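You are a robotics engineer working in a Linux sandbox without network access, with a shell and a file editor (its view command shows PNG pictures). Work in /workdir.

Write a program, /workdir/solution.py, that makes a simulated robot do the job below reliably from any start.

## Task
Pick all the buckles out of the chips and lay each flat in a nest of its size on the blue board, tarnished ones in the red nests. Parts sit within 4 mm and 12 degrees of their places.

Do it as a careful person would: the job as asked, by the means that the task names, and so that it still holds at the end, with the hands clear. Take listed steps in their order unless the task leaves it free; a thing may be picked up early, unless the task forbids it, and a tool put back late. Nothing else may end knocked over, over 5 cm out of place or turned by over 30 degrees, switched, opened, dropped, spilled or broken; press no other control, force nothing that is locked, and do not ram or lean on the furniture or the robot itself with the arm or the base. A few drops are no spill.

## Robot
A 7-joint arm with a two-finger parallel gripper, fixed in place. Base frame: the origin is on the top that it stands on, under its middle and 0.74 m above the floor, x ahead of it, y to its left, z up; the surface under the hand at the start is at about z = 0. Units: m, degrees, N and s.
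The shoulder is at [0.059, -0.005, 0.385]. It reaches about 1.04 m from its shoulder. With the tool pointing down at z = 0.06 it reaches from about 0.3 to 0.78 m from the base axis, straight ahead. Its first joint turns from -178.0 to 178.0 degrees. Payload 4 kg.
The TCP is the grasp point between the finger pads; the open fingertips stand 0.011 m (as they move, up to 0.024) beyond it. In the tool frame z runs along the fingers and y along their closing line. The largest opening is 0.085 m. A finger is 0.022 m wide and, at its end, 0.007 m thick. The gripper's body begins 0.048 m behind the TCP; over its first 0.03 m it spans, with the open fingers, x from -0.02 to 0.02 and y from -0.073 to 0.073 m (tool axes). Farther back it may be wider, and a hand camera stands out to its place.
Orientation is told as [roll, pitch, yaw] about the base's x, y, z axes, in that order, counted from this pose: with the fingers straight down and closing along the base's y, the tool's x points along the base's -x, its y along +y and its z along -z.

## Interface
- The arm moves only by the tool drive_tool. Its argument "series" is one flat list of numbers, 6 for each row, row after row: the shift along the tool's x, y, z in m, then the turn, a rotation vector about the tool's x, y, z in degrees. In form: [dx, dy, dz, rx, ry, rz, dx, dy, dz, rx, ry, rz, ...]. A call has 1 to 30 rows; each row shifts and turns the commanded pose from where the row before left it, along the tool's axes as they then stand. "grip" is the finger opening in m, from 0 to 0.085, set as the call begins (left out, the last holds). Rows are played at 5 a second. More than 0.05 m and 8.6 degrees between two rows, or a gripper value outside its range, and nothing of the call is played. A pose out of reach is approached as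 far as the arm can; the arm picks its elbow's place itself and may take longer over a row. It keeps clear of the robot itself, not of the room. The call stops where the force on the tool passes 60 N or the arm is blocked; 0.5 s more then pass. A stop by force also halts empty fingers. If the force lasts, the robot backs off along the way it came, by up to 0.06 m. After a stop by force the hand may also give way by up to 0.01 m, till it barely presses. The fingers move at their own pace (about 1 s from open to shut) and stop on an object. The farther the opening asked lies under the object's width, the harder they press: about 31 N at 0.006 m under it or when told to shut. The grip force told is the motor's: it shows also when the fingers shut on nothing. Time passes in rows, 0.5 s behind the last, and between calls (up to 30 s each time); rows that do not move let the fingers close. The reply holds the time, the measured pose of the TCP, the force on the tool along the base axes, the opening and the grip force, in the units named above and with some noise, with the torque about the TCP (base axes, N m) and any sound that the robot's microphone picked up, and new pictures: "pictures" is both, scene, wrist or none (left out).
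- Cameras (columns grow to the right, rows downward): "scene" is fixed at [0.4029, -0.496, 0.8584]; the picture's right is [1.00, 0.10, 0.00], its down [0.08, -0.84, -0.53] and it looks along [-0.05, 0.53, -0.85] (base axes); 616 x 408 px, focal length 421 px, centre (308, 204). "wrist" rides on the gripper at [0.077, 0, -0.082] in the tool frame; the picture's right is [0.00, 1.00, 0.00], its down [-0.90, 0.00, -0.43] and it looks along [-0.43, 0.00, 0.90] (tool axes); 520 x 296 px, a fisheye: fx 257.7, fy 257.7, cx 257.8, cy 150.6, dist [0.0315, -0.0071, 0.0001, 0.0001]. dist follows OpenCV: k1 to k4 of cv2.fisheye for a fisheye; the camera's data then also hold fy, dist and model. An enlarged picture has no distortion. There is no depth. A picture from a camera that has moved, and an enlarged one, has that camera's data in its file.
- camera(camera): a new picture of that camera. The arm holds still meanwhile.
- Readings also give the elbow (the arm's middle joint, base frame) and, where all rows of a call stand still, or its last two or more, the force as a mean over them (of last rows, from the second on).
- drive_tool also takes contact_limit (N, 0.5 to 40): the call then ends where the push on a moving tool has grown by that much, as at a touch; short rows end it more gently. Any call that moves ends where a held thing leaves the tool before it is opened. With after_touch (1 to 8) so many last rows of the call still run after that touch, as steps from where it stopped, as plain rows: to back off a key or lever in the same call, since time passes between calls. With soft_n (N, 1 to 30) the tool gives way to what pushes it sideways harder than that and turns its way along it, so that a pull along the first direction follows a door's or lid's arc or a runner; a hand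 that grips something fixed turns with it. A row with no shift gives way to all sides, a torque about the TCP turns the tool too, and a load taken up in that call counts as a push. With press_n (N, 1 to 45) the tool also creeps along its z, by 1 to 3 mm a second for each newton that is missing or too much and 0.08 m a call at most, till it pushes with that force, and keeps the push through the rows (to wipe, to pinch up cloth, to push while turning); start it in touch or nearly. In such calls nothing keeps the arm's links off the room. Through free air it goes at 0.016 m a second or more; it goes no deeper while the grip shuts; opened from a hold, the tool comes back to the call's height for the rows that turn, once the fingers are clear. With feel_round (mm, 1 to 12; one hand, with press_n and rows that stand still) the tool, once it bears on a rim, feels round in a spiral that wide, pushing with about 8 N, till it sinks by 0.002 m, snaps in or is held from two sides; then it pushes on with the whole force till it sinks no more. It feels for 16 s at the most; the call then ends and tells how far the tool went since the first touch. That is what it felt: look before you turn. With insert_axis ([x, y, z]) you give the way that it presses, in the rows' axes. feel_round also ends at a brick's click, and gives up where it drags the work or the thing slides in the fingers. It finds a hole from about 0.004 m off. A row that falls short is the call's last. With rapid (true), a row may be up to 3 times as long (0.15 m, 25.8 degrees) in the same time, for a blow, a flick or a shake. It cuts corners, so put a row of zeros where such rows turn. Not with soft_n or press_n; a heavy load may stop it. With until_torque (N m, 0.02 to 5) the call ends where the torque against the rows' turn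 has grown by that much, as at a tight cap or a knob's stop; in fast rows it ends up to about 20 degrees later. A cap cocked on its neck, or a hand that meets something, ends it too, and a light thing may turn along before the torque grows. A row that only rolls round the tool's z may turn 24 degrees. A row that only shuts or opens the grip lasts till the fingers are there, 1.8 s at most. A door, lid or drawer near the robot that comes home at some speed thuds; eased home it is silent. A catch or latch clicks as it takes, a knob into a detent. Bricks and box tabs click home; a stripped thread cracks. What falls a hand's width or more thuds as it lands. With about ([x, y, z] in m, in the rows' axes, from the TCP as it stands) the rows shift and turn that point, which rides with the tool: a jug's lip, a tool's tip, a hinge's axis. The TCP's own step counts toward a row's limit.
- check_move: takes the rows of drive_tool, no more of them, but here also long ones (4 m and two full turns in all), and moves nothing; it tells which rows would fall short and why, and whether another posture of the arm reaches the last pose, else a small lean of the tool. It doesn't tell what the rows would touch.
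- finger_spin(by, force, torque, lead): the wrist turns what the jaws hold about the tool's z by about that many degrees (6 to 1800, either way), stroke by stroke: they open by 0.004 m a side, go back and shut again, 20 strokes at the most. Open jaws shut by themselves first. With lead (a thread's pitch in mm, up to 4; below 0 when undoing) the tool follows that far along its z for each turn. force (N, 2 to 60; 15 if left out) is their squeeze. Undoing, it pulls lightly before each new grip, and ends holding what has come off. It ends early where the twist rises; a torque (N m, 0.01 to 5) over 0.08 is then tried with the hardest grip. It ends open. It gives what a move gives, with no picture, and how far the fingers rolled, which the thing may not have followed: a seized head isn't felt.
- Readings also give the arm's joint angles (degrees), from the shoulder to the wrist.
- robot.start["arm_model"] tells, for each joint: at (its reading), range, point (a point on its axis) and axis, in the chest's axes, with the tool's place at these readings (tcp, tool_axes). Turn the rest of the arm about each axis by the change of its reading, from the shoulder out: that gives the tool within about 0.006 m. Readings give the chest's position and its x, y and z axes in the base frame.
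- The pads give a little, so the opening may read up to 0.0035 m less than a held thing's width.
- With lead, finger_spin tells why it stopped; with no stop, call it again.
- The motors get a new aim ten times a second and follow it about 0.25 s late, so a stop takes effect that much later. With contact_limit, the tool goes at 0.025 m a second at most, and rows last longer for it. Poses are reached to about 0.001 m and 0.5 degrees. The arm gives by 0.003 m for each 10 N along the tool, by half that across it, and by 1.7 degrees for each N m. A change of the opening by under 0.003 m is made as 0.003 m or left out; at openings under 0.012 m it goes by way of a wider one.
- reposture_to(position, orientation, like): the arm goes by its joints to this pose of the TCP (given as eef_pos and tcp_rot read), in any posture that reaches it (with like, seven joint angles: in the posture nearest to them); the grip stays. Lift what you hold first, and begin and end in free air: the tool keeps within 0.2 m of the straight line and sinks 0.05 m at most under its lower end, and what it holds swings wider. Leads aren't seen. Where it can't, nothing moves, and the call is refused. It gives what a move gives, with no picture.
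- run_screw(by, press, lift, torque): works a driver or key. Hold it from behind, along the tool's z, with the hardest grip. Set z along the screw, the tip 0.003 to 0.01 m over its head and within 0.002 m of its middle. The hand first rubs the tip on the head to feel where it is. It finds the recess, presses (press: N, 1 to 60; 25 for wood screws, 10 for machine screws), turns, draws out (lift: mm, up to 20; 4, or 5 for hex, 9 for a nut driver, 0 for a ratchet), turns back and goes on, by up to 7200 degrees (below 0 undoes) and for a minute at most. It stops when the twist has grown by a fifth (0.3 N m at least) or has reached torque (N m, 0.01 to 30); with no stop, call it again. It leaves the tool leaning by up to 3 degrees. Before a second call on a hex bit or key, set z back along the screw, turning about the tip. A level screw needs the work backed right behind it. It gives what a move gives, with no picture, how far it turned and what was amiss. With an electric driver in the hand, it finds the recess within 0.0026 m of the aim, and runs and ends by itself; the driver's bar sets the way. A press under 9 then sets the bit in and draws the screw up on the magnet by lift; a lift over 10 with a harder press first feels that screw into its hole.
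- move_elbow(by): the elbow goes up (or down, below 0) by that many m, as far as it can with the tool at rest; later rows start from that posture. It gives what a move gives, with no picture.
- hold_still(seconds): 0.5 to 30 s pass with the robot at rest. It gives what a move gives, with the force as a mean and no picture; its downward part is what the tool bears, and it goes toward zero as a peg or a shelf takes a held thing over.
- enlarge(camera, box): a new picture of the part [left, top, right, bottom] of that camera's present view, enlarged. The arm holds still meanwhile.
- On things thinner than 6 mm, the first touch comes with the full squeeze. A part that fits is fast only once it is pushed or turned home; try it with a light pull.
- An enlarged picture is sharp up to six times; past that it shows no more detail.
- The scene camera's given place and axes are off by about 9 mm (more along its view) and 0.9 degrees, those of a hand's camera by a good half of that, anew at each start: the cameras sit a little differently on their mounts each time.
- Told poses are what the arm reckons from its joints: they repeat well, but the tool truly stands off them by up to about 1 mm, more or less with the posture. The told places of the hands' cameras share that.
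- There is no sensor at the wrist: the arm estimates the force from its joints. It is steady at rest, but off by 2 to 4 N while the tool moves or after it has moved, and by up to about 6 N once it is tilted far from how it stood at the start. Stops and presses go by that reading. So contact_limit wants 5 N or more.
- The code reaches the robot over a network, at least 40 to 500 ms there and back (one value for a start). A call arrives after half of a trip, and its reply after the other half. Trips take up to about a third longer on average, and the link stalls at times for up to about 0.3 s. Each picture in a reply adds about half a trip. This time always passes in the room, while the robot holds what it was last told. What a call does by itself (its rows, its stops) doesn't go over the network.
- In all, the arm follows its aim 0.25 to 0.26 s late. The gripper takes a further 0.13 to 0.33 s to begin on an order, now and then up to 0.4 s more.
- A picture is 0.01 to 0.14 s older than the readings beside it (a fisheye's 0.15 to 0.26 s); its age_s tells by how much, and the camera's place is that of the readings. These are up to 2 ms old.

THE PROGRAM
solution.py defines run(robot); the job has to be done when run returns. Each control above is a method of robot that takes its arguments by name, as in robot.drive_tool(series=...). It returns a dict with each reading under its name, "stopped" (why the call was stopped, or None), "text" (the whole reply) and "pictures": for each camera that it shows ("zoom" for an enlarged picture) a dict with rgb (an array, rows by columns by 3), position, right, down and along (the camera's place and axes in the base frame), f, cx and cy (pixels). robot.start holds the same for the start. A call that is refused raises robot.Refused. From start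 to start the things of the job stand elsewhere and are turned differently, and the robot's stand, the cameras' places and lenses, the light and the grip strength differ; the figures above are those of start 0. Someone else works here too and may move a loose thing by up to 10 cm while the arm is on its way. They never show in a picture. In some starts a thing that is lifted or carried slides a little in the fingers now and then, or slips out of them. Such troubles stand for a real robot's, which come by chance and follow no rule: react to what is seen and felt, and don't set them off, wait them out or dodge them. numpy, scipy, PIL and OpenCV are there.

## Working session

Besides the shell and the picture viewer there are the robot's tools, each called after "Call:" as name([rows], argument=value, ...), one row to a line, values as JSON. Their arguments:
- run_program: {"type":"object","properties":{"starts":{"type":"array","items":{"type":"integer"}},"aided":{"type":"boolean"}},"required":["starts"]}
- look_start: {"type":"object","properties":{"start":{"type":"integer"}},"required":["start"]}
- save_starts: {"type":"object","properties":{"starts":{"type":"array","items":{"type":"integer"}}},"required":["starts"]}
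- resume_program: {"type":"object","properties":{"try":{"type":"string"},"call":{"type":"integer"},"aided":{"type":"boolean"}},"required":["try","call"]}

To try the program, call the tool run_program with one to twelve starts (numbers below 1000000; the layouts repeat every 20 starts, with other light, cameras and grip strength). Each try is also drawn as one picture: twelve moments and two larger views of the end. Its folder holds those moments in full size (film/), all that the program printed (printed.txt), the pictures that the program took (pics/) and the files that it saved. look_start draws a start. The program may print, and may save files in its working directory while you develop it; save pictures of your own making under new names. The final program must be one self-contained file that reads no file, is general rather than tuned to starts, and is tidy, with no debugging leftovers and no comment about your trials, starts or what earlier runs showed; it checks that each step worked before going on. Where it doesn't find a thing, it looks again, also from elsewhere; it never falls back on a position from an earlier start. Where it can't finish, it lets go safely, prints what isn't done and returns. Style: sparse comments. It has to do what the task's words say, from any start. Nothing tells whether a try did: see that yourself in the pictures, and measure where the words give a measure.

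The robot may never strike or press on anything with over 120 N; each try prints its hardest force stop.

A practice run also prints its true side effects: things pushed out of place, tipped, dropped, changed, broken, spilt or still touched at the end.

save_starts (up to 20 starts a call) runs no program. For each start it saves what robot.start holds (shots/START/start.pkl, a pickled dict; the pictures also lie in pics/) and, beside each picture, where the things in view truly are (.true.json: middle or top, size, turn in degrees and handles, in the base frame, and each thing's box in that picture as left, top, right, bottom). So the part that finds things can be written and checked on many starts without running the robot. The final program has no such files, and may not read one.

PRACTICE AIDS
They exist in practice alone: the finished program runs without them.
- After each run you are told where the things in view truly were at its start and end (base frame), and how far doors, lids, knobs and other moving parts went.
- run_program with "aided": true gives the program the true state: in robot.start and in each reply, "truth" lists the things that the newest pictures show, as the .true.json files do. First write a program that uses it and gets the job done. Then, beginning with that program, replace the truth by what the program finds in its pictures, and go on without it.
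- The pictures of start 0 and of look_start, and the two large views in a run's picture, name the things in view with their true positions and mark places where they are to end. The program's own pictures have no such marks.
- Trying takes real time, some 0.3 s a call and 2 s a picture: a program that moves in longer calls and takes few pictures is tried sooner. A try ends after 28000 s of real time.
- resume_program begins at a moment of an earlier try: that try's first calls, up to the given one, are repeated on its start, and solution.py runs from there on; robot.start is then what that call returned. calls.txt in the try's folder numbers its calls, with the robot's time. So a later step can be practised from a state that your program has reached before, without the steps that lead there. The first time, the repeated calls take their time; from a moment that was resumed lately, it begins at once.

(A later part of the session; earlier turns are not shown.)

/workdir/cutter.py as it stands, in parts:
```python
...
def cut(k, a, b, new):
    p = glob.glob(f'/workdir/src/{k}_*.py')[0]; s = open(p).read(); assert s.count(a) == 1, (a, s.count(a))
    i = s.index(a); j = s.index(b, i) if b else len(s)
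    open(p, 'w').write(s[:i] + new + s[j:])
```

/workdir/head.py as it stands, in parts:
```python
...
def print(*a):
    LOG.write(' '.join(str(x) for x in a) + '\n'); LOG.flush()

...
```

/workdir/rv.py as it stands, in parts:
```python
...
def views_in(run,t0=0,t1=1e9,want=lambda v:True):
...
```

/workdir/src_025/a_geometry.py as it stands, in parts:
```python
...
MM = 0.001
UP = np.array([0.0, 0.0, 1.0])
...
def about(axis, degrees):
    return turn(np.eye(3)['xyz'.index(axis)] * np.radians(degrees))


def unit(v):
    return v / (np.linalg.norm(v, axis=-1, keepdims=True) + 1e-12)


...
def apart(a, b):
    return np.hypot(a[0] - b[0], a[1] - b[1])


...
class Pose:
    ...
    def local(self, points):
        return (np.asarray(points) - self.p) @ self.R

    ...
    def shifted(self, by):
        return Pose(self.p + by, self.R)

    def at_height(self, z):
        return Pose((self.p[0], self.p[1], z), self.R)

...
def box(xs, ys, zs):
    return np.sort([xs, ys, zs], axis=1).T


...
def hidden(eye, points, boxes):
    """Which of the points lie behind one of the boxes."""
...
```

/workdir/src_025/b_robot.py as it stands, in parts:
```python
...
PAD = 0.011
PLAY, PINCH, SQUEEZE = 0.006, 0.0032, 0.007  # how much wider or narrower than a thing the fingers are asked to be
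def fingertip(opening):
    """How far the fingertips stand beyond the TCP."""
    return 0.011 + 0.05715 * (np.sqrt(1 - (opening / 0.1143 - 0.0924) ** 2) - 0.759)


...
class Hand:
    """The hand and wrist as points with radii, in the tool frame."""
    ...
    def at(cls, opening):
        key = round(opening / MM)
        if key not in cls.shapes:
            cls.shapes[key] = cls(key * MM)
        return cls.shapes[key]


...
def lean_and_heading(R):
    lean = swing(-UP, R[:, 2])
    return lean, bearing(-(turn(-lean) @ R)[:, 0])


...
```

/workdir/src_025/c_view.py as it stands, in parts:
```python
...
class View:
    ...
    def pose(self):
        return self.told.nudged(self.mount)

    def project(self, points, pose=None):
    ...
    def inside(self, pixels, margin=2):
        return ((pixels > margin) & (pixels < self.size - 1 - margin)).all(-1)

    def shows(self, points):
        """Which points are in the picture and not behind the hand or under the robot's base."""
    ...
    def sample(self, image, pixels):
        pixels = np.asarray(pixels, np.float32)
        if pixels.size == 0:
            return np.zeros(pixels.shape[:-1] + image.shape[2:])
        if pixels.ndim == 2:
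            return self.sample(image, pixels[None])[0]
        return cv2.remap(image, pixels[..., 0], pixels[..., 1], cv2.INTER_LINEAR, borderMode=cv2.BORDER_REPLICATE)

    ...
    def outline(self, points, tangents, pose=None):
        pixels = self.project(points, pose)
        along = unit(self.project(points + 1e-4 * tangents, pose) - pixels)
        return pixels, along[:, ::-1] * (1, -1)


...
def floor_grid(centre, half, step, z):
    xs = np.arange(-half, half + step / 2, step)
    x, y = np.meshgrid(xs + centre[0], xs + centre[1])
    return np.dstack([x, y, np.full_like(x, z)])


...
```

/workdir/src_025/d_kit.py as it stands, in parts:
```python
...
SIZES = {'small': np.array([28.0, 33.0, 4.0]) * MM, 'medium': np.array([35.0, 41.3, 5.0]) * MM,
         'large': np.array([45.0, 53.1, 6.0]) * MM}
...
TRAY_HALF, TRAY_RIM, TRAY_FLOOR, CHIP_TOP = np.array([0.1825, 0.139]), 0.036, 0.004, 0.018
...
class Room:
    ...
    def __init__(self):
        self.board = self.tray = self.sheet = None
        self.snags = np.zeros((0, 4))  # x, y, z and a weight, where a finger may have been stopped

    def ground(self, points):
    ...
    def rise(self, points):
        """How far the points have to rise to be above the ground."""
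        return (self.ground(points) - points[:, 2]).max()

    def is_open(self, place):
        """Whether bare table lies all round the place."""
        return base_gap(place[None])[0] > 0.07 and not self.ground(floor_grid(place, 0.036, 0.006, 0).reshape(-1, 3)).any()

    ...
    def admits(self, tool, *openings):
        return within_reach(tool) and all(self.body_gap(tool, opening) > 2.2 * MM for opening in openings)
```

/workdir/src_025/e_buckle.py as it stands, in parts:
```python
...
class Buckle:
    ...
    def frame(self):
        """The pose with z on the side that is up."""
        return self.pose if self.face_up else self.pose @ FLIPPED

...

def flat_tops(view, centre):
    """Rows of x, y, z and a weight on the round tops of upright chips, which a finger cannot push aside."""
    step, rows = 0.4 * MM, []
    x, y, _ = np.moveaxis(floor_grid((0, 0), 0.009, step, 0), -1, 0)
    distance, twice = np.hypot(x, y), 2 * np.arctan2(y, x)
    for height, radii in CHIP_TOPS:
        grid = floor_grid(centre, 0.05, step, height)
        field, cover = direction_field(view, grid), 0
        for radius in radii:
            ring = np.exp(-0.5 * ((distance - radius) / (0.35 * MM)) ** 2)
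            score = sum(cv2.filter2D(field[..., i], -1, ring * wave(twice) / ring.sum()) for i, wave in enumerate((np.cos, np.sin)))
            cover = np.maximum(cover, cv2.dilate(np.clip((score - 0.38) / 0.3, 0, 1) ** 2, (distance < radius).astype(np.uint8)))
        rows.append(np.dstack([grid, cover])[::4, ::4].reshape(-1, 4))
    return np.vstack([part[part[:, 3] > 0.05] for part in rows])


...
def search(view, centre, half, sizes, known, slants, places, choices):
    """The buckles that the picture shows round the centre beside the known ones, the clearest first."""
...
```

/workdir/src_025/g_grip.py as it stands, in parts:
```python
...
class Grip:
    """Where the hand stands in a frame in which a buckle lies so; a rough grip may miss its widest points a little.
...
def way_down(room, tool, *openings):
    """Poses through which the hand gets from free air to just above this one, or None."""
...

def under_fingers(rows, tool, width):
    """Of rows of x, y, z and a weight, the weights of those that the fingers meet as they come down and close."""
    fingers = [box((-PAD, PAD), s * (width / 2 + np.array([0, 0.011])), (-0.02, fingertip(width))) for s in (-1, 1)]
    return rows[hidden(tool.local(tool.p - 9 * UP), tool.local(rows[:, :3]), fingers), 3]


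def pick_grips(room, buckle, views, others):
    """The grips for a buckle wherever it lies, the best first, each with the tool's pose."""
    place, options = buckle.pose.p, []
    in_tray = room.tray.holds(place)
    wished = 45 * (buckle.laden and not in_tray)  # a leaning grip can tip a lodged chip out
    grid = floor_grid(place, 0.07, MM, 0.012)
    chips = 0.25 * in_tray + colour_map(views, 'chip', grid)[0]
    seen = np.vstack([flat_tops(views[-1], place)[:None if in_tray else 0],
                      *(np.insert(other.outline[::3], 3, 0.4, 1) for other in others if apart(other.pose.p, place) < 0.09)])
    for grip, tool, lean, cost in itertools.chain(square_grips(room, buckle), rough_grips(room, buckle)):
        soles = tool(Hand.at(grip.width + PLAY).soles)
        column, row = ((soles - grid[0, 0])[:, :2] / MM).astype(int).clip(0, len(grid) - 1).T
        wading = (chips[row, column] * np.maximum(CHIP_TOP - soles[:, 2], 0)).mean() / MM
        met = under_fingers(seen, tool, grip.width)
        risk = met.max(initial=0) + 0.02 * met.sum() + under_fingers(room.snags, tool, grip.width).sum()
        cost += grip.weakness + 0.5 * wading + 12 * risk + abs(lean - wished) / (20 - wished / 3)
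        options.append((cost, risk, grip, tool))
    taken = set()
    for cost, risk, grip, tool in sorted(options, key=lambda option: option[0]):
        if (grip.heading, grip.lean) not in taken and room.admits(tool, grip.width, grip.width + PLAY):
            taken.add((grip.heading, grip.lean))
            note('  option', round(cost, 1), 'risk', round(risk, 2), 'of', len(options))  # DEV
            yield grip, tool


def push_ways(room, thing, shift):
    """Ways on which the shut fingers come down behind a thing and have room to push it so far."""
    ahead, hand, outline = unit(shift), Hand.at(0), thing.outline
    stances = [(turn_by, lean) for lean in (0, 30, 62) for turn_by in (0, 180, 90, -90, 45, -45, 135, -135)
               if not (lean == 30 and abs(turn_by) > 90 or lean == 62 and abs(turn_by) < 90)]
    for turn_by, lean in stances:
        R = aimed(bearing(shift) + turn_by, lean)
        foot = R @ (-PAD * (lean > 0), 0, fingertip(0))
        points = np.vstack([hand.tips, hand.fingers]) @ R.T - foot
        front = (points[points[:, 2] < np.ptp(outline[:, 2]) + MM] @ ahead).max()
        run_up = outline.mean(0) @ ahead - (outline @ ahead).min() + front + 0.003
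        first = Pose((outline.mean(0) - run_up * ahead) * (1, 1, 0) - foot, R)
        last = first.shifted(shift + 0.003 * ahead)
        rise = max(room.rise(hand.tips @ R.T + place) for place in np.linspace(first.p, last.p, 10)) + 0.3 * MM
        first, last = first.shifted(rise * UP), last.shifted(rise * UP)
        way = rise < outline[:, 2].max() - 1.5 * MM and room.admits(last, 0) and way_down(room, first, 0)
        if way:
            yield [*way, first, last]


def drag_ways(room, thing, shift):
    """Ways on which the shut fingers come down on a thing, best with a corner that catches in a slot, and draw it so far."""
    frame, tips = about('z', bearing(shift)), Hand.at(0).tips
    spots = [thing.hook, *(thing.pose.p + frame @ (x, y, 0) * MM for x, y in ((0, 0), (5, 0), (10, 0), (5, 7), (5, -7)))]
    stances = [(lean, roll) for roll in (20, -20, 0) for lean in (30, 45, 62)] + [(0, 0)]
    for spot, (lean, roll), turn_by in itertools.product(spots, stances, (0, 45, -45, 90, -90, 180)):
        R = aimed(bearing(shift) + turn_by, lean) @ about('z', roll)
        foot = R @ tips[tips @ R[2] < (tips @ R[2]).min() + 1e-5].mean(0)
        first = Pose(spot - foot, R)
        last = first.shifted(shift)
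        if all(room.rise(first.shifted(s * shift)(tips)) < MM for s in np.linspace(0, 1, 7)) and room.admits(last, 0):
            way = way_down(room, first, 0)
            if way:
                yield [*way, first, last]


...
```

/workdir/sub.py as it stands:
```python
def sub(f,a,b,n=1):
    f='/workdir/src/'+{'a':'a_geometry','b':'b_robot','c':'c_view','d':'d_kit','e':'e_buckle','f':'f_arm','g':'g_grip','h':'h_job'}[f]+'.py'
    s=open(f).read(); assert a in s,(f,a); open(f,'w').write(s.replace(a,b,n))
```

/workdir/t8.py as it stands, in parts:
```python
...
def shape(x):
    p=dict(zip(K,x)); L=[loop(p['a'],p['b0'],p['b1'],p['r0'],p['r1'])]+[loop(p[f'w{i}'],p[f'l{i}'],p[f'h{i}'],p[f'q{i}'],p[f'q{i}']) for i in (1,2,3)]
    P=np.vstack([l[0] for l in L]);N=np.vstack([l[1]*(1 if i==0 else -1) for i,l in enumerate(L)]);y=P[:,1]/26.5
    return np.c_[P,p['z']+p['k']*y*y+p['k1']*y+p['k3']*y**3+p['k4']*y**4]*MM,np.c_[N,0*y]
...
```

View /workdir/runs/025_start266/film.png

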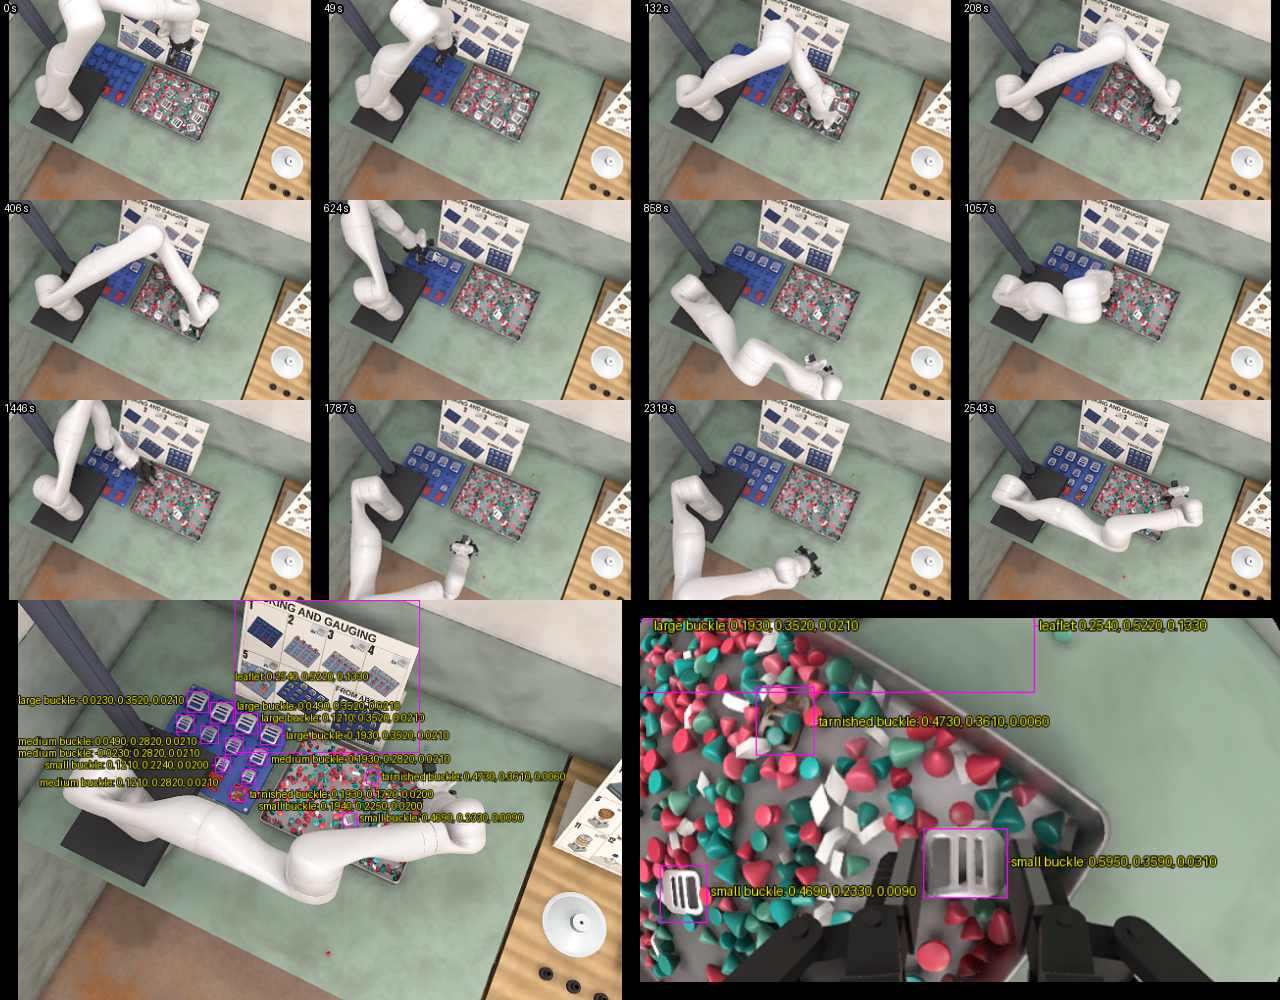

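```bash
cd /workdir; cat t53.py; cat rv.py; python3 hs.py 025_start278 0 5000 | cut -c1-150 | grep -n "\[3[789][0-9] -\(8\|9\)" | head -64
```

```text
from rv import *
import sys
run=sys.argv[1]; p=np.array([float(x) for x in sys.argv[2].split(',')])*MM; t0,t1=int(sys.argv[3]),int(sys.argv[4]); half=float(sys.argv[5]) if len(sys.argv)>5 else 0.04
ims=[]
for r,v in views_in(run,t0,t1):
    px=v.project(p[None])[0]
    if not v.inside(px,20): continue
    h=v.f*half/np.linalg.norm(p-v.pose.p)
    im=cv2.warpAffine(np.clip(v.rgb,0,255).astype(np.uint8),np.array([[150/h,0,150-px[0]*150/h],[0,150/h,150-px[1]*150/h]]),(300,300),flags=cv2.INTER_CUBIC)[...,::-1].copy()
    cv2.putText(im,f'{v.name} t{v.t}',(2,12),0,0.45,(0,255,255),1); ims.append(im)
ims=ims[:: max(1,len(ims)//12+(len(ims)%12>0))][:12]
while len(ims)%4: ims.append(ims[0]*0)
cv2.imwrite('v/a.png',np.vstack([np.hstack(ims[i:i+4]) for i in range(0,len(ims),4)]))
"""views of a run, rebuilt from its pictures and log"""
import json,glob,re
from data import *
num=lambda s:[float(x) for x in re.findall(r'-?\d+\.?\d*(?:e-?\d+)?',s)]
def room_in(run):
    L=open(f'runs/{run}/log.txt').read().splitlines(); g=lambda k:num([l for l in L if k in l][-1].split(k)[1])
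    r=Room(); b=g('board at'); r.board=Board(Pose(b[:3],about('z',b[3]))); t=g('tray aligned'); r.tray=Tray(Pose(t[:3],about('z',t[3])))
    s=g(' sheet '); r.sheet=Sheet(r.board); r.sheet.half=0.212; r.sheet.foot=r.board.pose@Pose(s[:3],about('z',s[3]))
    c=g('calibrated'); return r,np.r_[np.array(c[:3])*MM,np.radians(c[3:6])],L
def views_in(run,t0=0,t1=1e9,want=lambda v:True):
    r,mount,L=room_in(run); T=[]
    for l in L:
        if '    at [' in l:
            n=num(l.split(' at ')[1]); T.append((int(l.split()[0]),Pose(n[:3],Rotation.from_euler('xyz',n[3:6],degrees=True).as_matrix()@DOWN),num(l.split(' w ')[1])[0]))
    C=np.array([t[1](CAMERA.p) for t in T]); at=0; gains=None
    W=[]
    for f in sorted(glob.glob(f'runs/{run}/pics/*_wrist.json'))[1:4]:
        p=json.load(open(f)); p['rgb']=cv2.imread(f[:-4]+'png')[:,:,::-1]; W.append(View(p))
    gains=r.tray.gains(W)
    for f in sorted(glob.glob(f'runs/{run}/pics/*_zoom.json'),key=lambda f:int(f.split('/')[-1].split('_')[0])):
        p=json.load(open(f)); d=np.linalg.norm(C[at:]-p['position'],axis=1); k=np.nonzero(d<0.002)[0]
        if not len(k): continue
        at+=k[0]
        if not t0<=T[at][0]<=t1: continue
        p['rgb']=cv2.imread(f[:-4]+'png')[:,:,::-1]; v=View(p,T[at][1],T[at][2],mount,gains); v.t=T[at][0]; v.name=f.split('/')[-1][:-5]
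        if want(v): yield r,v
def aim(v,z): e=v.pose.p; a=v.pose.R@np.r_[(v.size/2-v.centre)/v.f,1]; return e+a*(z-e[2])/a[2]
40:1915 smal [386 -95 12] t29 s.32 c.04 T[387 -95 15 -101 147] R(300,0,b2.2) 39/32 h15.2 0N 
50:2307 smal [387 -95 12] t32 s.32 c.03 T[387 -95 15 -101 147] R(135,0,b1.8) 40/33 h14.9 0N 
54:2456 smal [388 -95 14] t34 s.47 c.04 T[387 -95 15 -101 147] R(330,0,b1.6) 38/32 h15.0 0N 
55:2479 smal [388 -95 14] t34 s.47 c.03 T[387 -95 15 -101 147] R(150,0,b2.0) 38/32 h15.5 0N 
56:2510 smal [388 -96 13] t27 s.64 c.00 T[387 -95 15 -101 147] drag 52 30 0 
58:2557 smal [388 -92 13] t28 s.42 c.09 T[388 -91 14 -102 150] R(165,0,b4.4) 40/34 h14.9 1N 
59:2583 smal [389 -92 13] t27 s.59 c.05 T[388 -91 14 -102 150] R(165,0,b4.7) 41/35 h12.6 0N 
60:2604 smal [389 -91 14] t28 s.74 c.02 T[388 -91 14 -102 150] G(90,3,b2.2) 34/28 h7.7 0N 
61:2628 smal [388 -93 10] t25 s.62 c.02 T[388 -91 14 -102 150] G(180,25,b3.2) 40/33 h12.5 0N 
62:2644 smal [389 -92 12] t13 s.66 c.03 T[388 -91 14 -102 150] drag 20 35 0 
63:2663 smal [388 -90 12] t27 s.48 c.06 T[387 -90 13 -96 151] G(0,-26,b1.3) 40/33 h6.1 0N 
64:2693 smal [388 -90 11] t26 s.43 c.08 T[387 -90 13 -96 151] R(330,0,b2.0) 42/36 h14.8 0N 
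65:2717 smal [387 -91 12] t26 s.49 c.05 T[387 -90 13 -96 151] str R(330,0,b3.0) 43/37 h13.4 0N 
66:2749 smal [388 -90 13] t25 s.52 c.07 T[387 -90 13 -96 151] G(90,3,b2.3) 26/28 h1.4 4N 
67:2786 smal [386 -92 13] t27 s.47 c.02 T[385 -92 14 -100 153] drag 42 42 0 
68:2825 smal [385 -87 11] t23 s.45 c.07 T[385 -87 12 -102 155] R(345,0,b4.5) 42/35 h14.7 0N 
69:2859 smal [385 -89 6] t11 s.58 c.04 T[385 -89 8 -100 170] drag 42 42 0 
70:2888 smal [385 -89 6] t4 s.46 c.05 T[385 -89 6 -100 180] R(330,0,b2.0) 43/38 h15.4 0N 
71:2912 smal [386 -89 5] t7 s.65 c.00 T[385 -89 6 -100 180] drag 58 -16 0 
72:2936 smal [389 -90 4] t7 s.63 c.03 T[389 -90 6 -98 180] drag 0 60 0 
74:2984 smal [389 -90 5] t8 s.67 c.03 T[389 -90 6 -98 180] drag 58 16 0 
75:3002 smal [389 -90 4] t8 s.69 c.03 T[389 -90 6 -98 180] G(90,8,b2.6) 34/28 h15.5 0N 
76:3022 smal [389 -90 6] t4 s.41 c.05 T[389 -90 6 -98 180] R(150,0,b1.6) 44/38 h14.7 0N 
77:3051 smal [389 -90 5] t4 s.34 c.03 T[389 -90 6 -98 180] R(315,0,b1.8) 44/38 h14.8 0N 
78:3084 smal [389 -90 6] t4 s.51 c.05 T[389 -90 6 -98 180] drag 30 52 0 stopped in row 7: the 
79:3110 smal [389 -90 5] t5 s.69 c.03 T[389 -90 6 -98 180] G(90,6,b2.4) 34/28 h15.5 0N 
80:3142 smal [388 -90 5] t3 s.61 c.03 T[389 -90 6 -98 180] G(90,4,b2.3) 34/28 h15.9 0N 
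81:3160 smal [389 -90 5] t4 s.60 c.03 T[389 -90 6 -98 180] G(90,4,b2.3) the buckle has moved
82:3172 smal [389 -90 6] t2 s.36 c.05 T[389 -90 6 -98 180] R(165,0,b2.2) 43/36 h14.5 0N 
83:3204 smal [389 -90 6] t5 s.40 c.02 T[389 -90 6 -98 180] drag 42 42 0 
84:3231 smal [389 -89 6] t4 s.45 c.04 T[389 -90 6 -98 180] R(165,0,b3.1) 42/36 h14.8 0N 
85:3262 smal [389 -90 5] t3 s.70 c.00 T[389 -90 6 -98 180] R(345,0,b1.9) 43/36 h13.9 0N 
86:3283 smal [388 -90 4] t3 s.51 c.06 T[389 -90 6 -98 180] G(0,3,b1.6) 39/33 h15.2 0N 
87:3305 smal [389 -90 5] t1 s.46 c.06 T[389 -90 6 -98 180] R(0,0,b1.6) 39/33 h15.2 0N 
88:3327 smal [389 -90 5] t9 s.37 c.08 T[389 -90 6 -98 180] drag 58 16 0 
89:3350 smal [389 -90 5] t3 s.37 c.04 T[389 -90 6 -98 180] R(330,0,b1.7) 44/38 h14.5 0N  S1 S1
93:3519 smal [389 -90 5] t3 s.48 c.02 T[389 -90 6 -98 180] str G(90,4,b2.3) 34/28 h15.6 1N 
95:3562 smal [389 -90 6] t1 s.62 c.03 T[389 -90 6 -98 180] R(165,0,b2.1) 42/36 h14.1 0N 
96:3581 smal [389 -90 6] t6 s.38 c.01 T[389 -90 6 -98 180] R(135,0,b2.5) 44/38 h14.9 1N 
97:3605 smal [389 -90 5] t3 s.42 c.04 T[389 -90 6 -98 180] R(330,0,b1.9) 45/38 h13.9 0N 
98:3631 smal [388 -90 6] t4 s.49 c.06 T[389 -90 6 -98 180] drag 20 35 0 stopped in row 7: the 
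99:3649 smal [389 -90 5] t5 s.68 c.03 T[389 -90 6 -98 180] G(90,5,b2.4) 34/28 h15.5 0N 
100:3666 smal [389 -90 5] t7 s.44 c.02 T[389 -90 6 -98 180] G(90,7,b2.3) 34/28 h15.5 0N 
101:3686 smal [389 -90 5] t5 s.45 c.02 T[389 -90 6 -98 180] str G(90,6,b2.4) 34/28 h15.6 0N 
102:3712 smal [389 -90 5] t4 s.43 c.05 T[389 -90 6 -98 180] R(135,0,b1.7) 44/38 h15.5 0N 
103:3732 smal [389 -90 6] t4 s.37 c.04 T[389 -90 6 -98 180] drag 58 16 0 
104:3752 smal [389 -90 6] t5 s.51 c.04 T[389 -90 6 -98 180] R(330,0,b1.6) 45/38 h14.0 0N 
105:3788 smal [389 -90 5] t6 s.66 c.03 T[389 -90 6 -98 180] G(90,6,b2.4) the buckle has moved
106:3797 smal [389 -90 5] t5 s.50 c.02 T[389 -90 6 -98 180] G(90,5,b2.3) 34/28 h15.3 0N 
107:3815 smal [389 -90 5] t5 s.55 c.02 T[389 -90 6 -98 180] R(315,0,b1.6) 43/38 h15.4 0N 
108:3836 smal [389 -90 7] t4 s.50 c.05 T[389 -90 6 -98 180] drag 16 58 0 
109:3863 smal [388 -90 6] t3 s.48 c.05 T[389 -90 6 -98 180] R(150,0,b1.7) 44/38 h14.9 0N  S2
113:4042 smal [389 -90 5] t2 s.21 c.10 T[389 -90 6 -98 180] R(330,0,b1.7) 44/38 h14.6 0N 
115:4074 smal [388 -90 5] t3 s.62 c.03 T[389 -90 6 -98 180] R(135,0,b1.8) 44/38 h15.3 0N 
116:4092 smal [389 -90 6] t4 s.41 c.04 T[389 -90 6 -98 180] R(345,0,b1.6) 42/36 h14.2 0N 
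117:4115 smal [389 -90 6] t4 s.37 c.07 T[389 -90 6 -98 180] R(165,0,b1.6) 42/36 h14.0 0N 
118:4139 smal [389 -90 6] t5 s.39 c.01 T[389 -90 6 -98 180] drag 52 30 0 
119:4164 smal [388 -89 4] t1 s.70 c.03 T[389 -90 6 -98 180] R(270,0,b2.2) 34/28 h15.4 1N 
120:4177 smal [389 -90 5] t4 s.65 c.04 T[389 -90 6 -98 180] R(330,0,b1.6) 45/38 h14.0 0N 
```

```bash
cd /workdir; python3 build.py core; cat > t70.py <<'E'
from rv import *
import sys
run=sys.argv[1]; p=np.array([float(x) for x in sys.argv[2].split(',')])*MM; t0,t1=int(sys.argv[3]),int(sys.argv[4])
ims=[]; vs=[]
for r,v in views_in(run,t0,t1):
    px=v.project(p[None])[0]
    if not v.inside(px,60) or np.linalg.norm(p-v.pose.p)<0.13: continue
    vs.append(v)
print(len(vs))
half=0.05
for v in vs[::max(1,len(vs)//6)][:6]:
    grid=floor_grid(p,half,0.00025,0.015)
    im=np.clip(v.sample(v.rgb,v.project(grid)),0,255).astype(np.uint8)[...,::-1].copy()
    for x,y,z,w in flat_tops(v,p):
        c=((np.array([x,y])-grid[0,0,:2])/0.00025).astype(int)
        cv2.circle(im,tuple(c.tolist()),1,(0,int(255*w),int(255*w)) if z<0.017 else (int(255*w),0,0),-1)
    cv2.putText(im,f'{v.name} t{v.t}',(2,12),0,0.45,(0,255,255),1); ims.append(im[:400,:400])
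while len(ims)%3: ims.append(ims[0]*0)
cv2.imwrite('v/a.png',np.vstack([np.hstack(ims[i:i+3]) for i in range(0,len(ims),3)]))
E
python3 t70.py 025_start278 389,-90,6 2900 4200
```

```text
108
```

View /workdir/v/a.png

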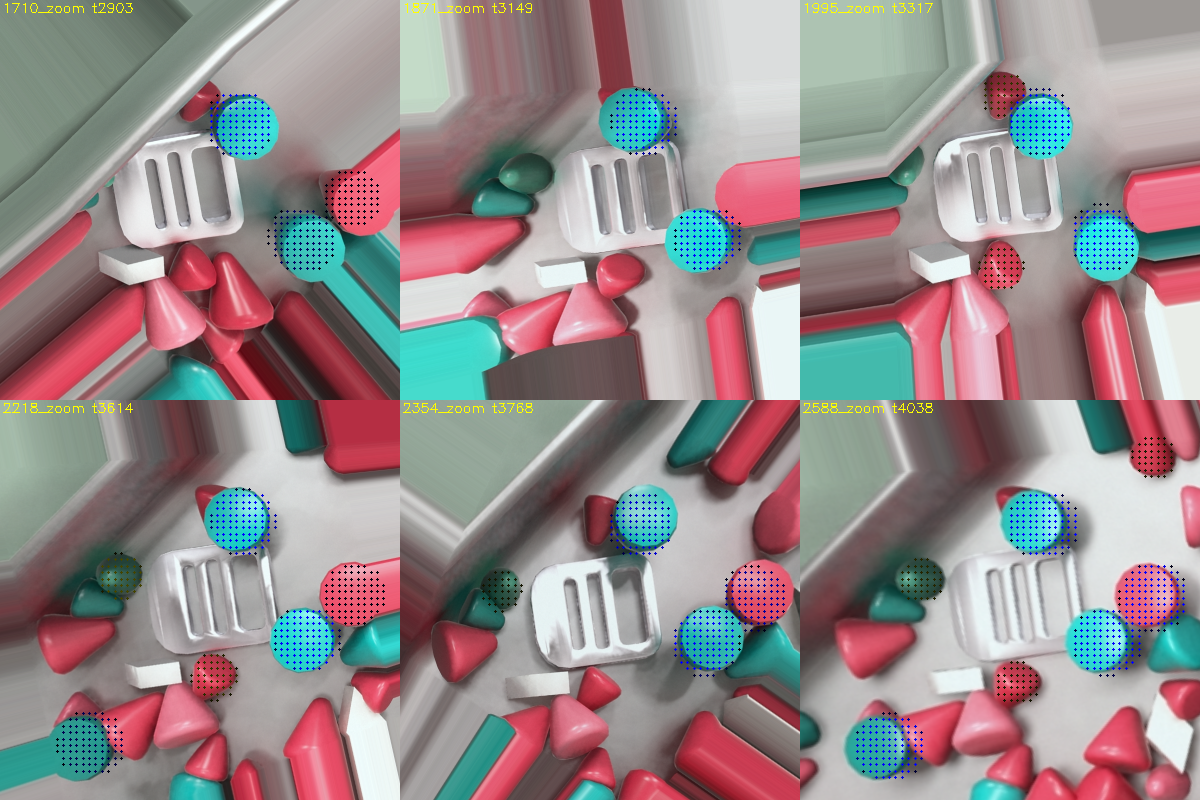

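```bash
cd /workdir; cp -r src src_025b 2>/dev/null; grep -n "TRAY_FLOOR\|TRAY_RIM =\|CHIP_TOP =\|TRAY_HALF =" src/*.py | head; sed -n 1,137p src/a_geometry.py | grep -n "def \|class "; sed -n '/^def hidden/,/^$/p;/^def floor_grid/,/^$/p' src/*.py; cat cutter.py; for r in 024_start226 024_start246 023_start206; do echo $r; grep -n "survey " runs/$r/log.txt | head; python3 hs.py $r 0 6000 | grep "tarn" | cut -c1-150; done
```

```text
src/d_kit.py:16:TRAY_HALF, TRAY_RIM, TRAY_FLOOR, CHIP_TOP = np.array([0.1825, 0.139]), 0.036, 0.004, 0.018
src/d_kit.py:246:        tray = np.where(self.tray.holds(points, 0.011), TRAY_FLOOR, TRAY_RIM * self.tray.holds(points, -0.002))
19:def turn(vector):
23:def turn_vector(R):
27:def about(axis, degrees):
31:def unit(v):
35:def bearing(v):
39:def wrap(degrees):
43:def apart(a, b):
47:def swing(a, b):
53:def aimed(heading, lean=0.0):
58:class Pose:
59:    def __init__(self, p=(0, 0, 0), R=np.eye(3)):
62:    def __matmul__(self, other):
65:    def __call__(self, points):
68:    def local(self, points):
71:    def inverse(self):
74:    def shifted(self, by):
77:    def at_height(self, z):
80:    def nudged(self, by):
84:    def yaw(self):
88:    def tilt(self):
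92:def box(xs, ys, zs):
96:def box_gap(points, corners):
101:def box_points(corners, step):
107:def hidden(eye, points, boxes):
118:def rounded(half_width, y0, y1, r0, r1, step):
def hidden(eye, points, boxes):
    """Which of the points lie behind one of the boxes."""
    slope = 1 / (eye - points + 1e-12)
    result = np.zeros(len(points), bool)
    for low, high in boxes:
        a, b = (low + 0.15 * MM - points) * slope, (high - 0.15 * MM - points) * slope
        enter, leave = np.minimum(a, b).max(1), np.maximum(a, b).min(1)
        result |= (leave > enter) & (leave > 0) & (enter < 1)
    return result

def floor_grid(centre, half, step, z):
    xs = np.arange(-half, half + step / 2, step)
    x, y = np.meshgrid(xs + centre[0], xs + centre[1])
    return np.dstack([x, y, np.full_like(x, z)])

from sub import sub
import glob
def cut(k, a, b, new):
    p = glob.glob(f'/workdir/src/{k}_*.py')[0]; s = open(p).read(); assert s.count(a) == 1, (a, s.count(a))
    i = s.index(a); j = s.index(b, i) if b else len(s)
    open(p, 'w').write(s[:i] + new + s[j:])
024_start226
41: 128 survey 15 
1733 tarn [318 241 17] t3 s.72 c.00 T[318 241 16 -110 4] G(90,4,b3.7) 25/28 h2.5 3N 
2010 tarn [318 240 16] t3 s.66 c.00 T[319 241 16 -111 4] G(180,15,b3.2) 33/33 h0.4 10N shed set
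2068 tarn [413 -7 2] t0 s.64 c.00 T[414 -6 2 -16 0] ok G(90,35,b2.5) 28/28 h0.4 24N place
2111 tarn [192 172 20] t0 s.80 c.00 T[193 172 20 -1 0]
024_start246
38: 137 survey 15 
1742 tarn [319 241 16] t3 s.63 c.00 T[319 241 16 -115 4] G(90,3,b3.7) 28/28 h-0.5 7N shed set
1816 tarn [416 -4 2] t1 s.62 c.00 T[416 -4 2 -165 0] ok G(90,35,b2.5) 28/28 h0.8 14N place
1881 tarn [192 172 20] t0 s.80 c.00 T[192 172 20 0 0]
023_start206
38: 102 survey 15 
1265:2312 survey 0
1494:2644 survey 0
1512:2710 survey 0
1578:2954 survey 0
1594:3023 survey 0
1469 tarn [320 240 16] t3 s.75 c.00 T[320 240 16 -114 4] G(90,3,b3.5) 18/28 h3.1 3N 
1537 tarn [322 244 16] t2 s.65 c.00 T[321 244 16 -116 4] G(90,18,b3.3) 28/28 h-0.2 26N shed set
1597 tarn [557 -4 2] t0 s.71 c.00 T[556 -3 2 151 0] str ok G(90,35,b2.5) 28/28 h0.1 25N place
1688 tarn [194 172 20] t0 s.77 c.00 T[194 173 20 0 0]
1871 tarn [473 362 6] t0 s.39 c.23 T[472 363 6 16 0] G(180,-1,b2.9) 40/33 h2.7 2N 
1898 tarn [473 362 7] t0 s.42 c.23 T[472 363 6 16 0] R(315,0,b3.0) 44/38 h4.1 1N 
1935 tarn [473 362 6] t0 s.37 c.24 T[472 363 6 16 0] G(180,30,b1.8) 33/33 h0.1 24N shed set
1996 tarn [418 -4 2] t1 s.61 c.00 T[417 -3 2 -76 0] ok G(0,35,b1.3) 33/33 h1.3 17N place LOST
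2048 tarn [131 163 26] t16 s.71 c.00 T[131 163 25 9 16] INCH R(315,62,b4.2) 28/37 h2.3 13N LOST
2087 tarn [122 170 24] t13 s.76 c.00 T[121 171 24 17 13] INCH [122 39 -10 0 
2108 tarn [138 155 27] t6 s.19 c.01 T[130 165 24 36 12]
2121 tarn [130 165 25] t12 s.81 c.00 T[130 165 24 36 12] G(0,56,b1.7) 33/33 h0.2 24N set
2153 tarn [416 -5 2] t1 s.65 c.00 T[416 -4 2 -75 0] ok G(0,35,b1.3) 33/33 h-0.1 25N place
2185 tarn [121 171 20] t0 s.68 c.00 T[121 172 20 0 0] S1
```

```bash
cd /workdir; cat > e26.py <<'E'
from cutter import *
sub('d', """        self.snags = np.zeros((0, 4))  # x, y, z and a weight, where a finger may have been stopped
""", """        self.tops = np.zeros((0, 4))  # x, y, z and a weight, on the upright chips of the last look
        self.snags = np.zeros((0, 4))  # the same where a finger may have been stopped
""")
sub('d', """    def is_open(self, place):""", """    def risk(self, tool, width, others=np.zeros((0, 4))):
        \"\"\"How likely the fingers are to land on something fixed as they come down round a thing of that width.\"\"\"
        fingers = [box((-PAD, PAD), s * (width / 2 + np.array([0, 0.011])), (-0.02, fingertip(width))) for s in (-1, 1)]
        met, snags = (rows[hidden(tool.local(tool.p - 9 * UP), tool.local(rows[:, :3]), fingers), 3]
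                      for rows in (np.vstack([self.tops, others]), self.snags))
        return met.max(initial=0) + 0.02 * met.sum() + snags.sum()

    def is_open(self, place):""")
sub('e', "def flat_tops(view, centre):", "def flat_tops(view, centre, half):")
sub('e', "grid = floor_grid(centre, 0.05, step, height)", "grid = floor_grid(centre, half, step, height)")
cut('g', "def under_fingers(", "def pick_grips(", "")
cut('g', """    seen = np.vstack([flat_tops(views[-1], place)""", """    for grip, tool, lean, cost in itertools.chain""",
"""    others = np.vstack([np.zeros((0, 4)), *(np.insert(b.outline[::3], 3, 0.4, 1) for b in others if apart(b.pose.p, place) < 0.09)])
""")
sub('g', """        met = under_fingers(seen, tool, grip.width)
        risk = met.max(initial=0) + 0.02 * met.sum() + under_fingers(room.snags, tool, grip.width).sum()
""", """        risk = room.risk(tool, grip.width, others)
""")
sub('g', """def push_ways(room, thing, shift):""", """def crowding(room, buckle, shift):
    \"\"\"How much upright chips and walls hinder a buckle in the tray that is drawn so far, and a grip where it ends.\"\"\"
    (width, length, thickness), weights = SIZES[buckle.size], room.tops[:, 3]
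    level = Pose(buckle.pose.p, about('z', buckle.frame.yaw)).at_height(TRAY_FLOOR + thickness / 2)
    depths = [((width / 2, length / 2) - abs(level.shifted(share * shift).local(room.tops[:, :3])[:, :2])).min(1)
              for share in np.linspace(0, 1, 5)]
    blocked = (np.max(depths, axis=0) - np.maximum(depths[0], 0.003)).clip(0) * weights
    end, risks = level.shifted(shift), []
    for heading, along in itertools.product((90, 0), np.linspace(-0.3, 0.3, 5) * length):
        grip = Grip(buckle.size, heading, 0, along, thickness / 2)
        tool = end @ grip.tool
        risks.append(min(room.risk(tool, grip.width), 2) + 2 * (room.rise(tool(Hand.at(grip.width + PLAY).soles)) > 0.003))
    overhang, wall = weights[depths[-1] > 0].max(initial=0), room.rise(end(buckle.shape.rim)) > 0.003
    return (np.sort(risks)[:3].mean() + 0.3 * np.mean(risks) + blocked.max(initial=0) / 0.002 + 0.5 * overhang + 4 * wall
            + np.linalg.norm(shift) / 0.05)


def passes_chips(room, first, last):
    return all(room.risk(Pose(place, first.R), -PLAY) < 0.5 for place in np.linspace(first.p, last.p, 4))


def push_ways(room, thing, shift):""")
sub('g', """        way = rise < outline[:, 2].max() - 1.5 * MM and room.admits(last, 0) and way_down(room, first, 0)
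""", """        fits = rise < outline[:, 2].max() - 1.5 * MM and passes_chips(room, first, last) and room.admits(last, 0)
        way = fits and way_down(room, first, 0)
""")
sub('g', """        if all(room.rise(first.shifted(s * shift)(tips)) < MM for s in np.linspace(0, 1, 7)) and room.admits(last, 0):
""", """        if (all(room.rise(first.shifted(s * shift)(tips)) < MM for s in np.linspace(0, 1, 7))
                and passes_chips(room, first, last) and room.admits(last, 0)):
""")
E
python3 e26.py; python3 build.py core
cat > t71.py <<'E'
from rv import *
import sys, time
cases=[('025_start278',(389,-90,6),2900,4200),('025_start278',(388,-91,14),2500,2700),('025_start286',(410,220,13),3800,4050),('025_start286',(299,157,12),2800,3380),('025_start266',(590,358,6),3380,4060),('025_start266',(474,240,7),3440,4020)]
ims=[]
for run,p,t0,t1 in cases:
    p=np.array(p)*MM; vs=[]
    for r,v in views_in(run,t0,t1):
        px=v.project(p[None])[0]
        if not v.inside(px,60) or np.linalg.norm(p-v.pose.p)<0.13: continue
        g=floor_grid(p,0.055,0.005,0.015).reshape(-1,3)
        vs.append((v.shows(g).mean()+2*unit(v.pose.p-p)[2],len(vs),v))
    v=max(vs)[2]
    b=search(v,p,0.012,['small'],[],2,3,3)[0]
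    r.tops=flat_tops(v,p,0.07)
    t=time.time()
    shifts=[about('z',a)@(l,0,0) for a in range(0,360,15) for l in (0.008,0.014,0.02,0.03)]
    cs=sorted((crowding(r,b,s),i) for i,s in enumerate(shifts))
    print(run,b,len(r.tops),'stay',round(crowding(r,b,np.zeros(3)),2),[(round(c,2),(shifts[i][:2]/MM).round().tolist()) for c,i in cs[:5]],round(time.time()-t,1))
    grid=floor_grid(p,0.06,0.0003,0.015)
    im=np.clip(v.sample(v.rgb,v.project(grid)),0,255).astype(np.uint8)[...,::-1].copy()
    P=lambda q:tuple(((np.array(q[:2])-grid[0,0,:2])/0.0003).astype(int).tolist())
    for x,y,z,w in r.tops: cv2.circle(im,P((x,y)),1,(0,int(255*w),int(255*w)) if z<0.017 else (int(255*w),0,0),-1)
    done=False
    for c,i in cs[:12]:
        for m in (drag_ways,push_ways):
            t=time.time(); w=next(m(r,b,shifts[i]),None)
            if c==cs[0][0] or w: print('  ',m.__name__,(shifts[i][:2]/MM).round(),w and np.degrees(np.linalg.norm(lean_and_heading(w[-1].R)[0])).round(),round(time.time()-t,2))
            if w and not done:
                done=True
                for q in b.outline+shifts[i]: cv2.circle(im,P(q),1,(0,0,0),-1)
                for pose,col in ((w[-2],(0,255,0)),(w[-1],(255,0,255))):
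                    T=pose(Hand.at(0).fingers)
                    for q in T[T[:,2]<0.0195]: cv2.circle(im,P(q),1,col,-1)
        if done: break
    cv2.putText(im,f'{run} t{v.t}',(2,12),0,0.45,(0,255,255),1); ims.append(im[:400,:400])
cv2.imwrite('v/a.png',np.vstack([np.hstack(ims[i:i+3]) for i in range(0,len(ims),3)]))
E
python3 t71.py
```

```text
025_start278 <small [389.6 -90.8   3.4] yaw 81.0 tilt 1.2 s 0.36 c 0.00 b -0.02> 903 stay 3.9 [(1.72, [0.0, 20.0]), (1.86, [-5.0, 19.0]), (1.97, [5.0, 19.0]), (2.19, [0.0, 30.0]), (2.47, [8.0, 29.0])] 0.4
   drag_ways [ 0. 20.] 30.0 0.04
   push_ways [ 0. 20.] None 0.02
025_start278 <small [387.9 -91.2   9.7] yaw 75.7 tilt 26.2 s 0.55 c 0.03 b -0.01> 994 stay 7.51 [(3.59, [-5.0, 19.0]), (3.72, [10.0, 10.0]), (3.77, [0.0, 20.0]), (3.77, [-8.0, 29.0]), (3.79, [10.0, 17.0])] 0.4
   drag_ways [-5. 19.] 30.0 0.09
   push_ways [-5. 19.] None 0.02
025_start286 <small [409.2 221.   11.5] yaw -143.4 tilt 23.8 s 0.64 c 0.00 b 0.00> 397 stay 1.1 [(0.99, [-26.0, -15.0]), (1.1, [-29.0, -8.0]), (1.14, [8.0, 0.0]), (1.2, [6.0, 6.0]), (1.22, [12.0, -7.0])] 0.3
   drag_ways [-26. -15.] 30.0 0.01
   push_ways [-26. -15.] 0.0 0.01
025_start286 <small [298.3 156.7  11. ] yaw -27.3 tilt 20.8 s 0.72 c 0.05 b 0.00> 131 stay 8.13 [(4.05, [21.0, 21.0]), (4.15, [15.0, 26.0]), (4.16, [8.0, 29.0]), (4.18, [14.0, 14.0]), (4.19, [10.0, 17.0])] 0.2
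   drag_ways [21. 21.] None 0.19
   push_ways [21. 21.] None 0.02
   drag_ways [29.  8.] 45.0 0.06
025_start266 <small [590.7 356.7   6.4] yaw -57.3 tilt 3.0 s 0.34 c 0.05 b 0.01> 590 stay 1.92 [(2.35, [6.0, 6.0]), (2.39, [7.0, 4.0]), (2.69, [4.0, 7.0]), (2.71, [12.0, -7.0]), (2.72, [12.0, 7.0])] 0.3
   drag_ways [6. 6.] 30.0 0.12
   push_ways [6. 6.] 30.0 0.02
025_start266 <small [473.5 239.6   7. ] yaw 131.1 tilt 7.2 s 0.60 c 0.05 b 0.01> 366 stay 0.95 [(0.82, [21.0, -21.0]), (1.06, [6.0, -6.0]), (1.07, [7.0, -4.0]), (1.26, [-15.0, 26.0]), (1.28, [-21.0, 21.0])] 0.3
   drag_ways [ 21. -21.] 30.0 0.01
   push_ways [ 21. -21.] 0.0 0.01
```

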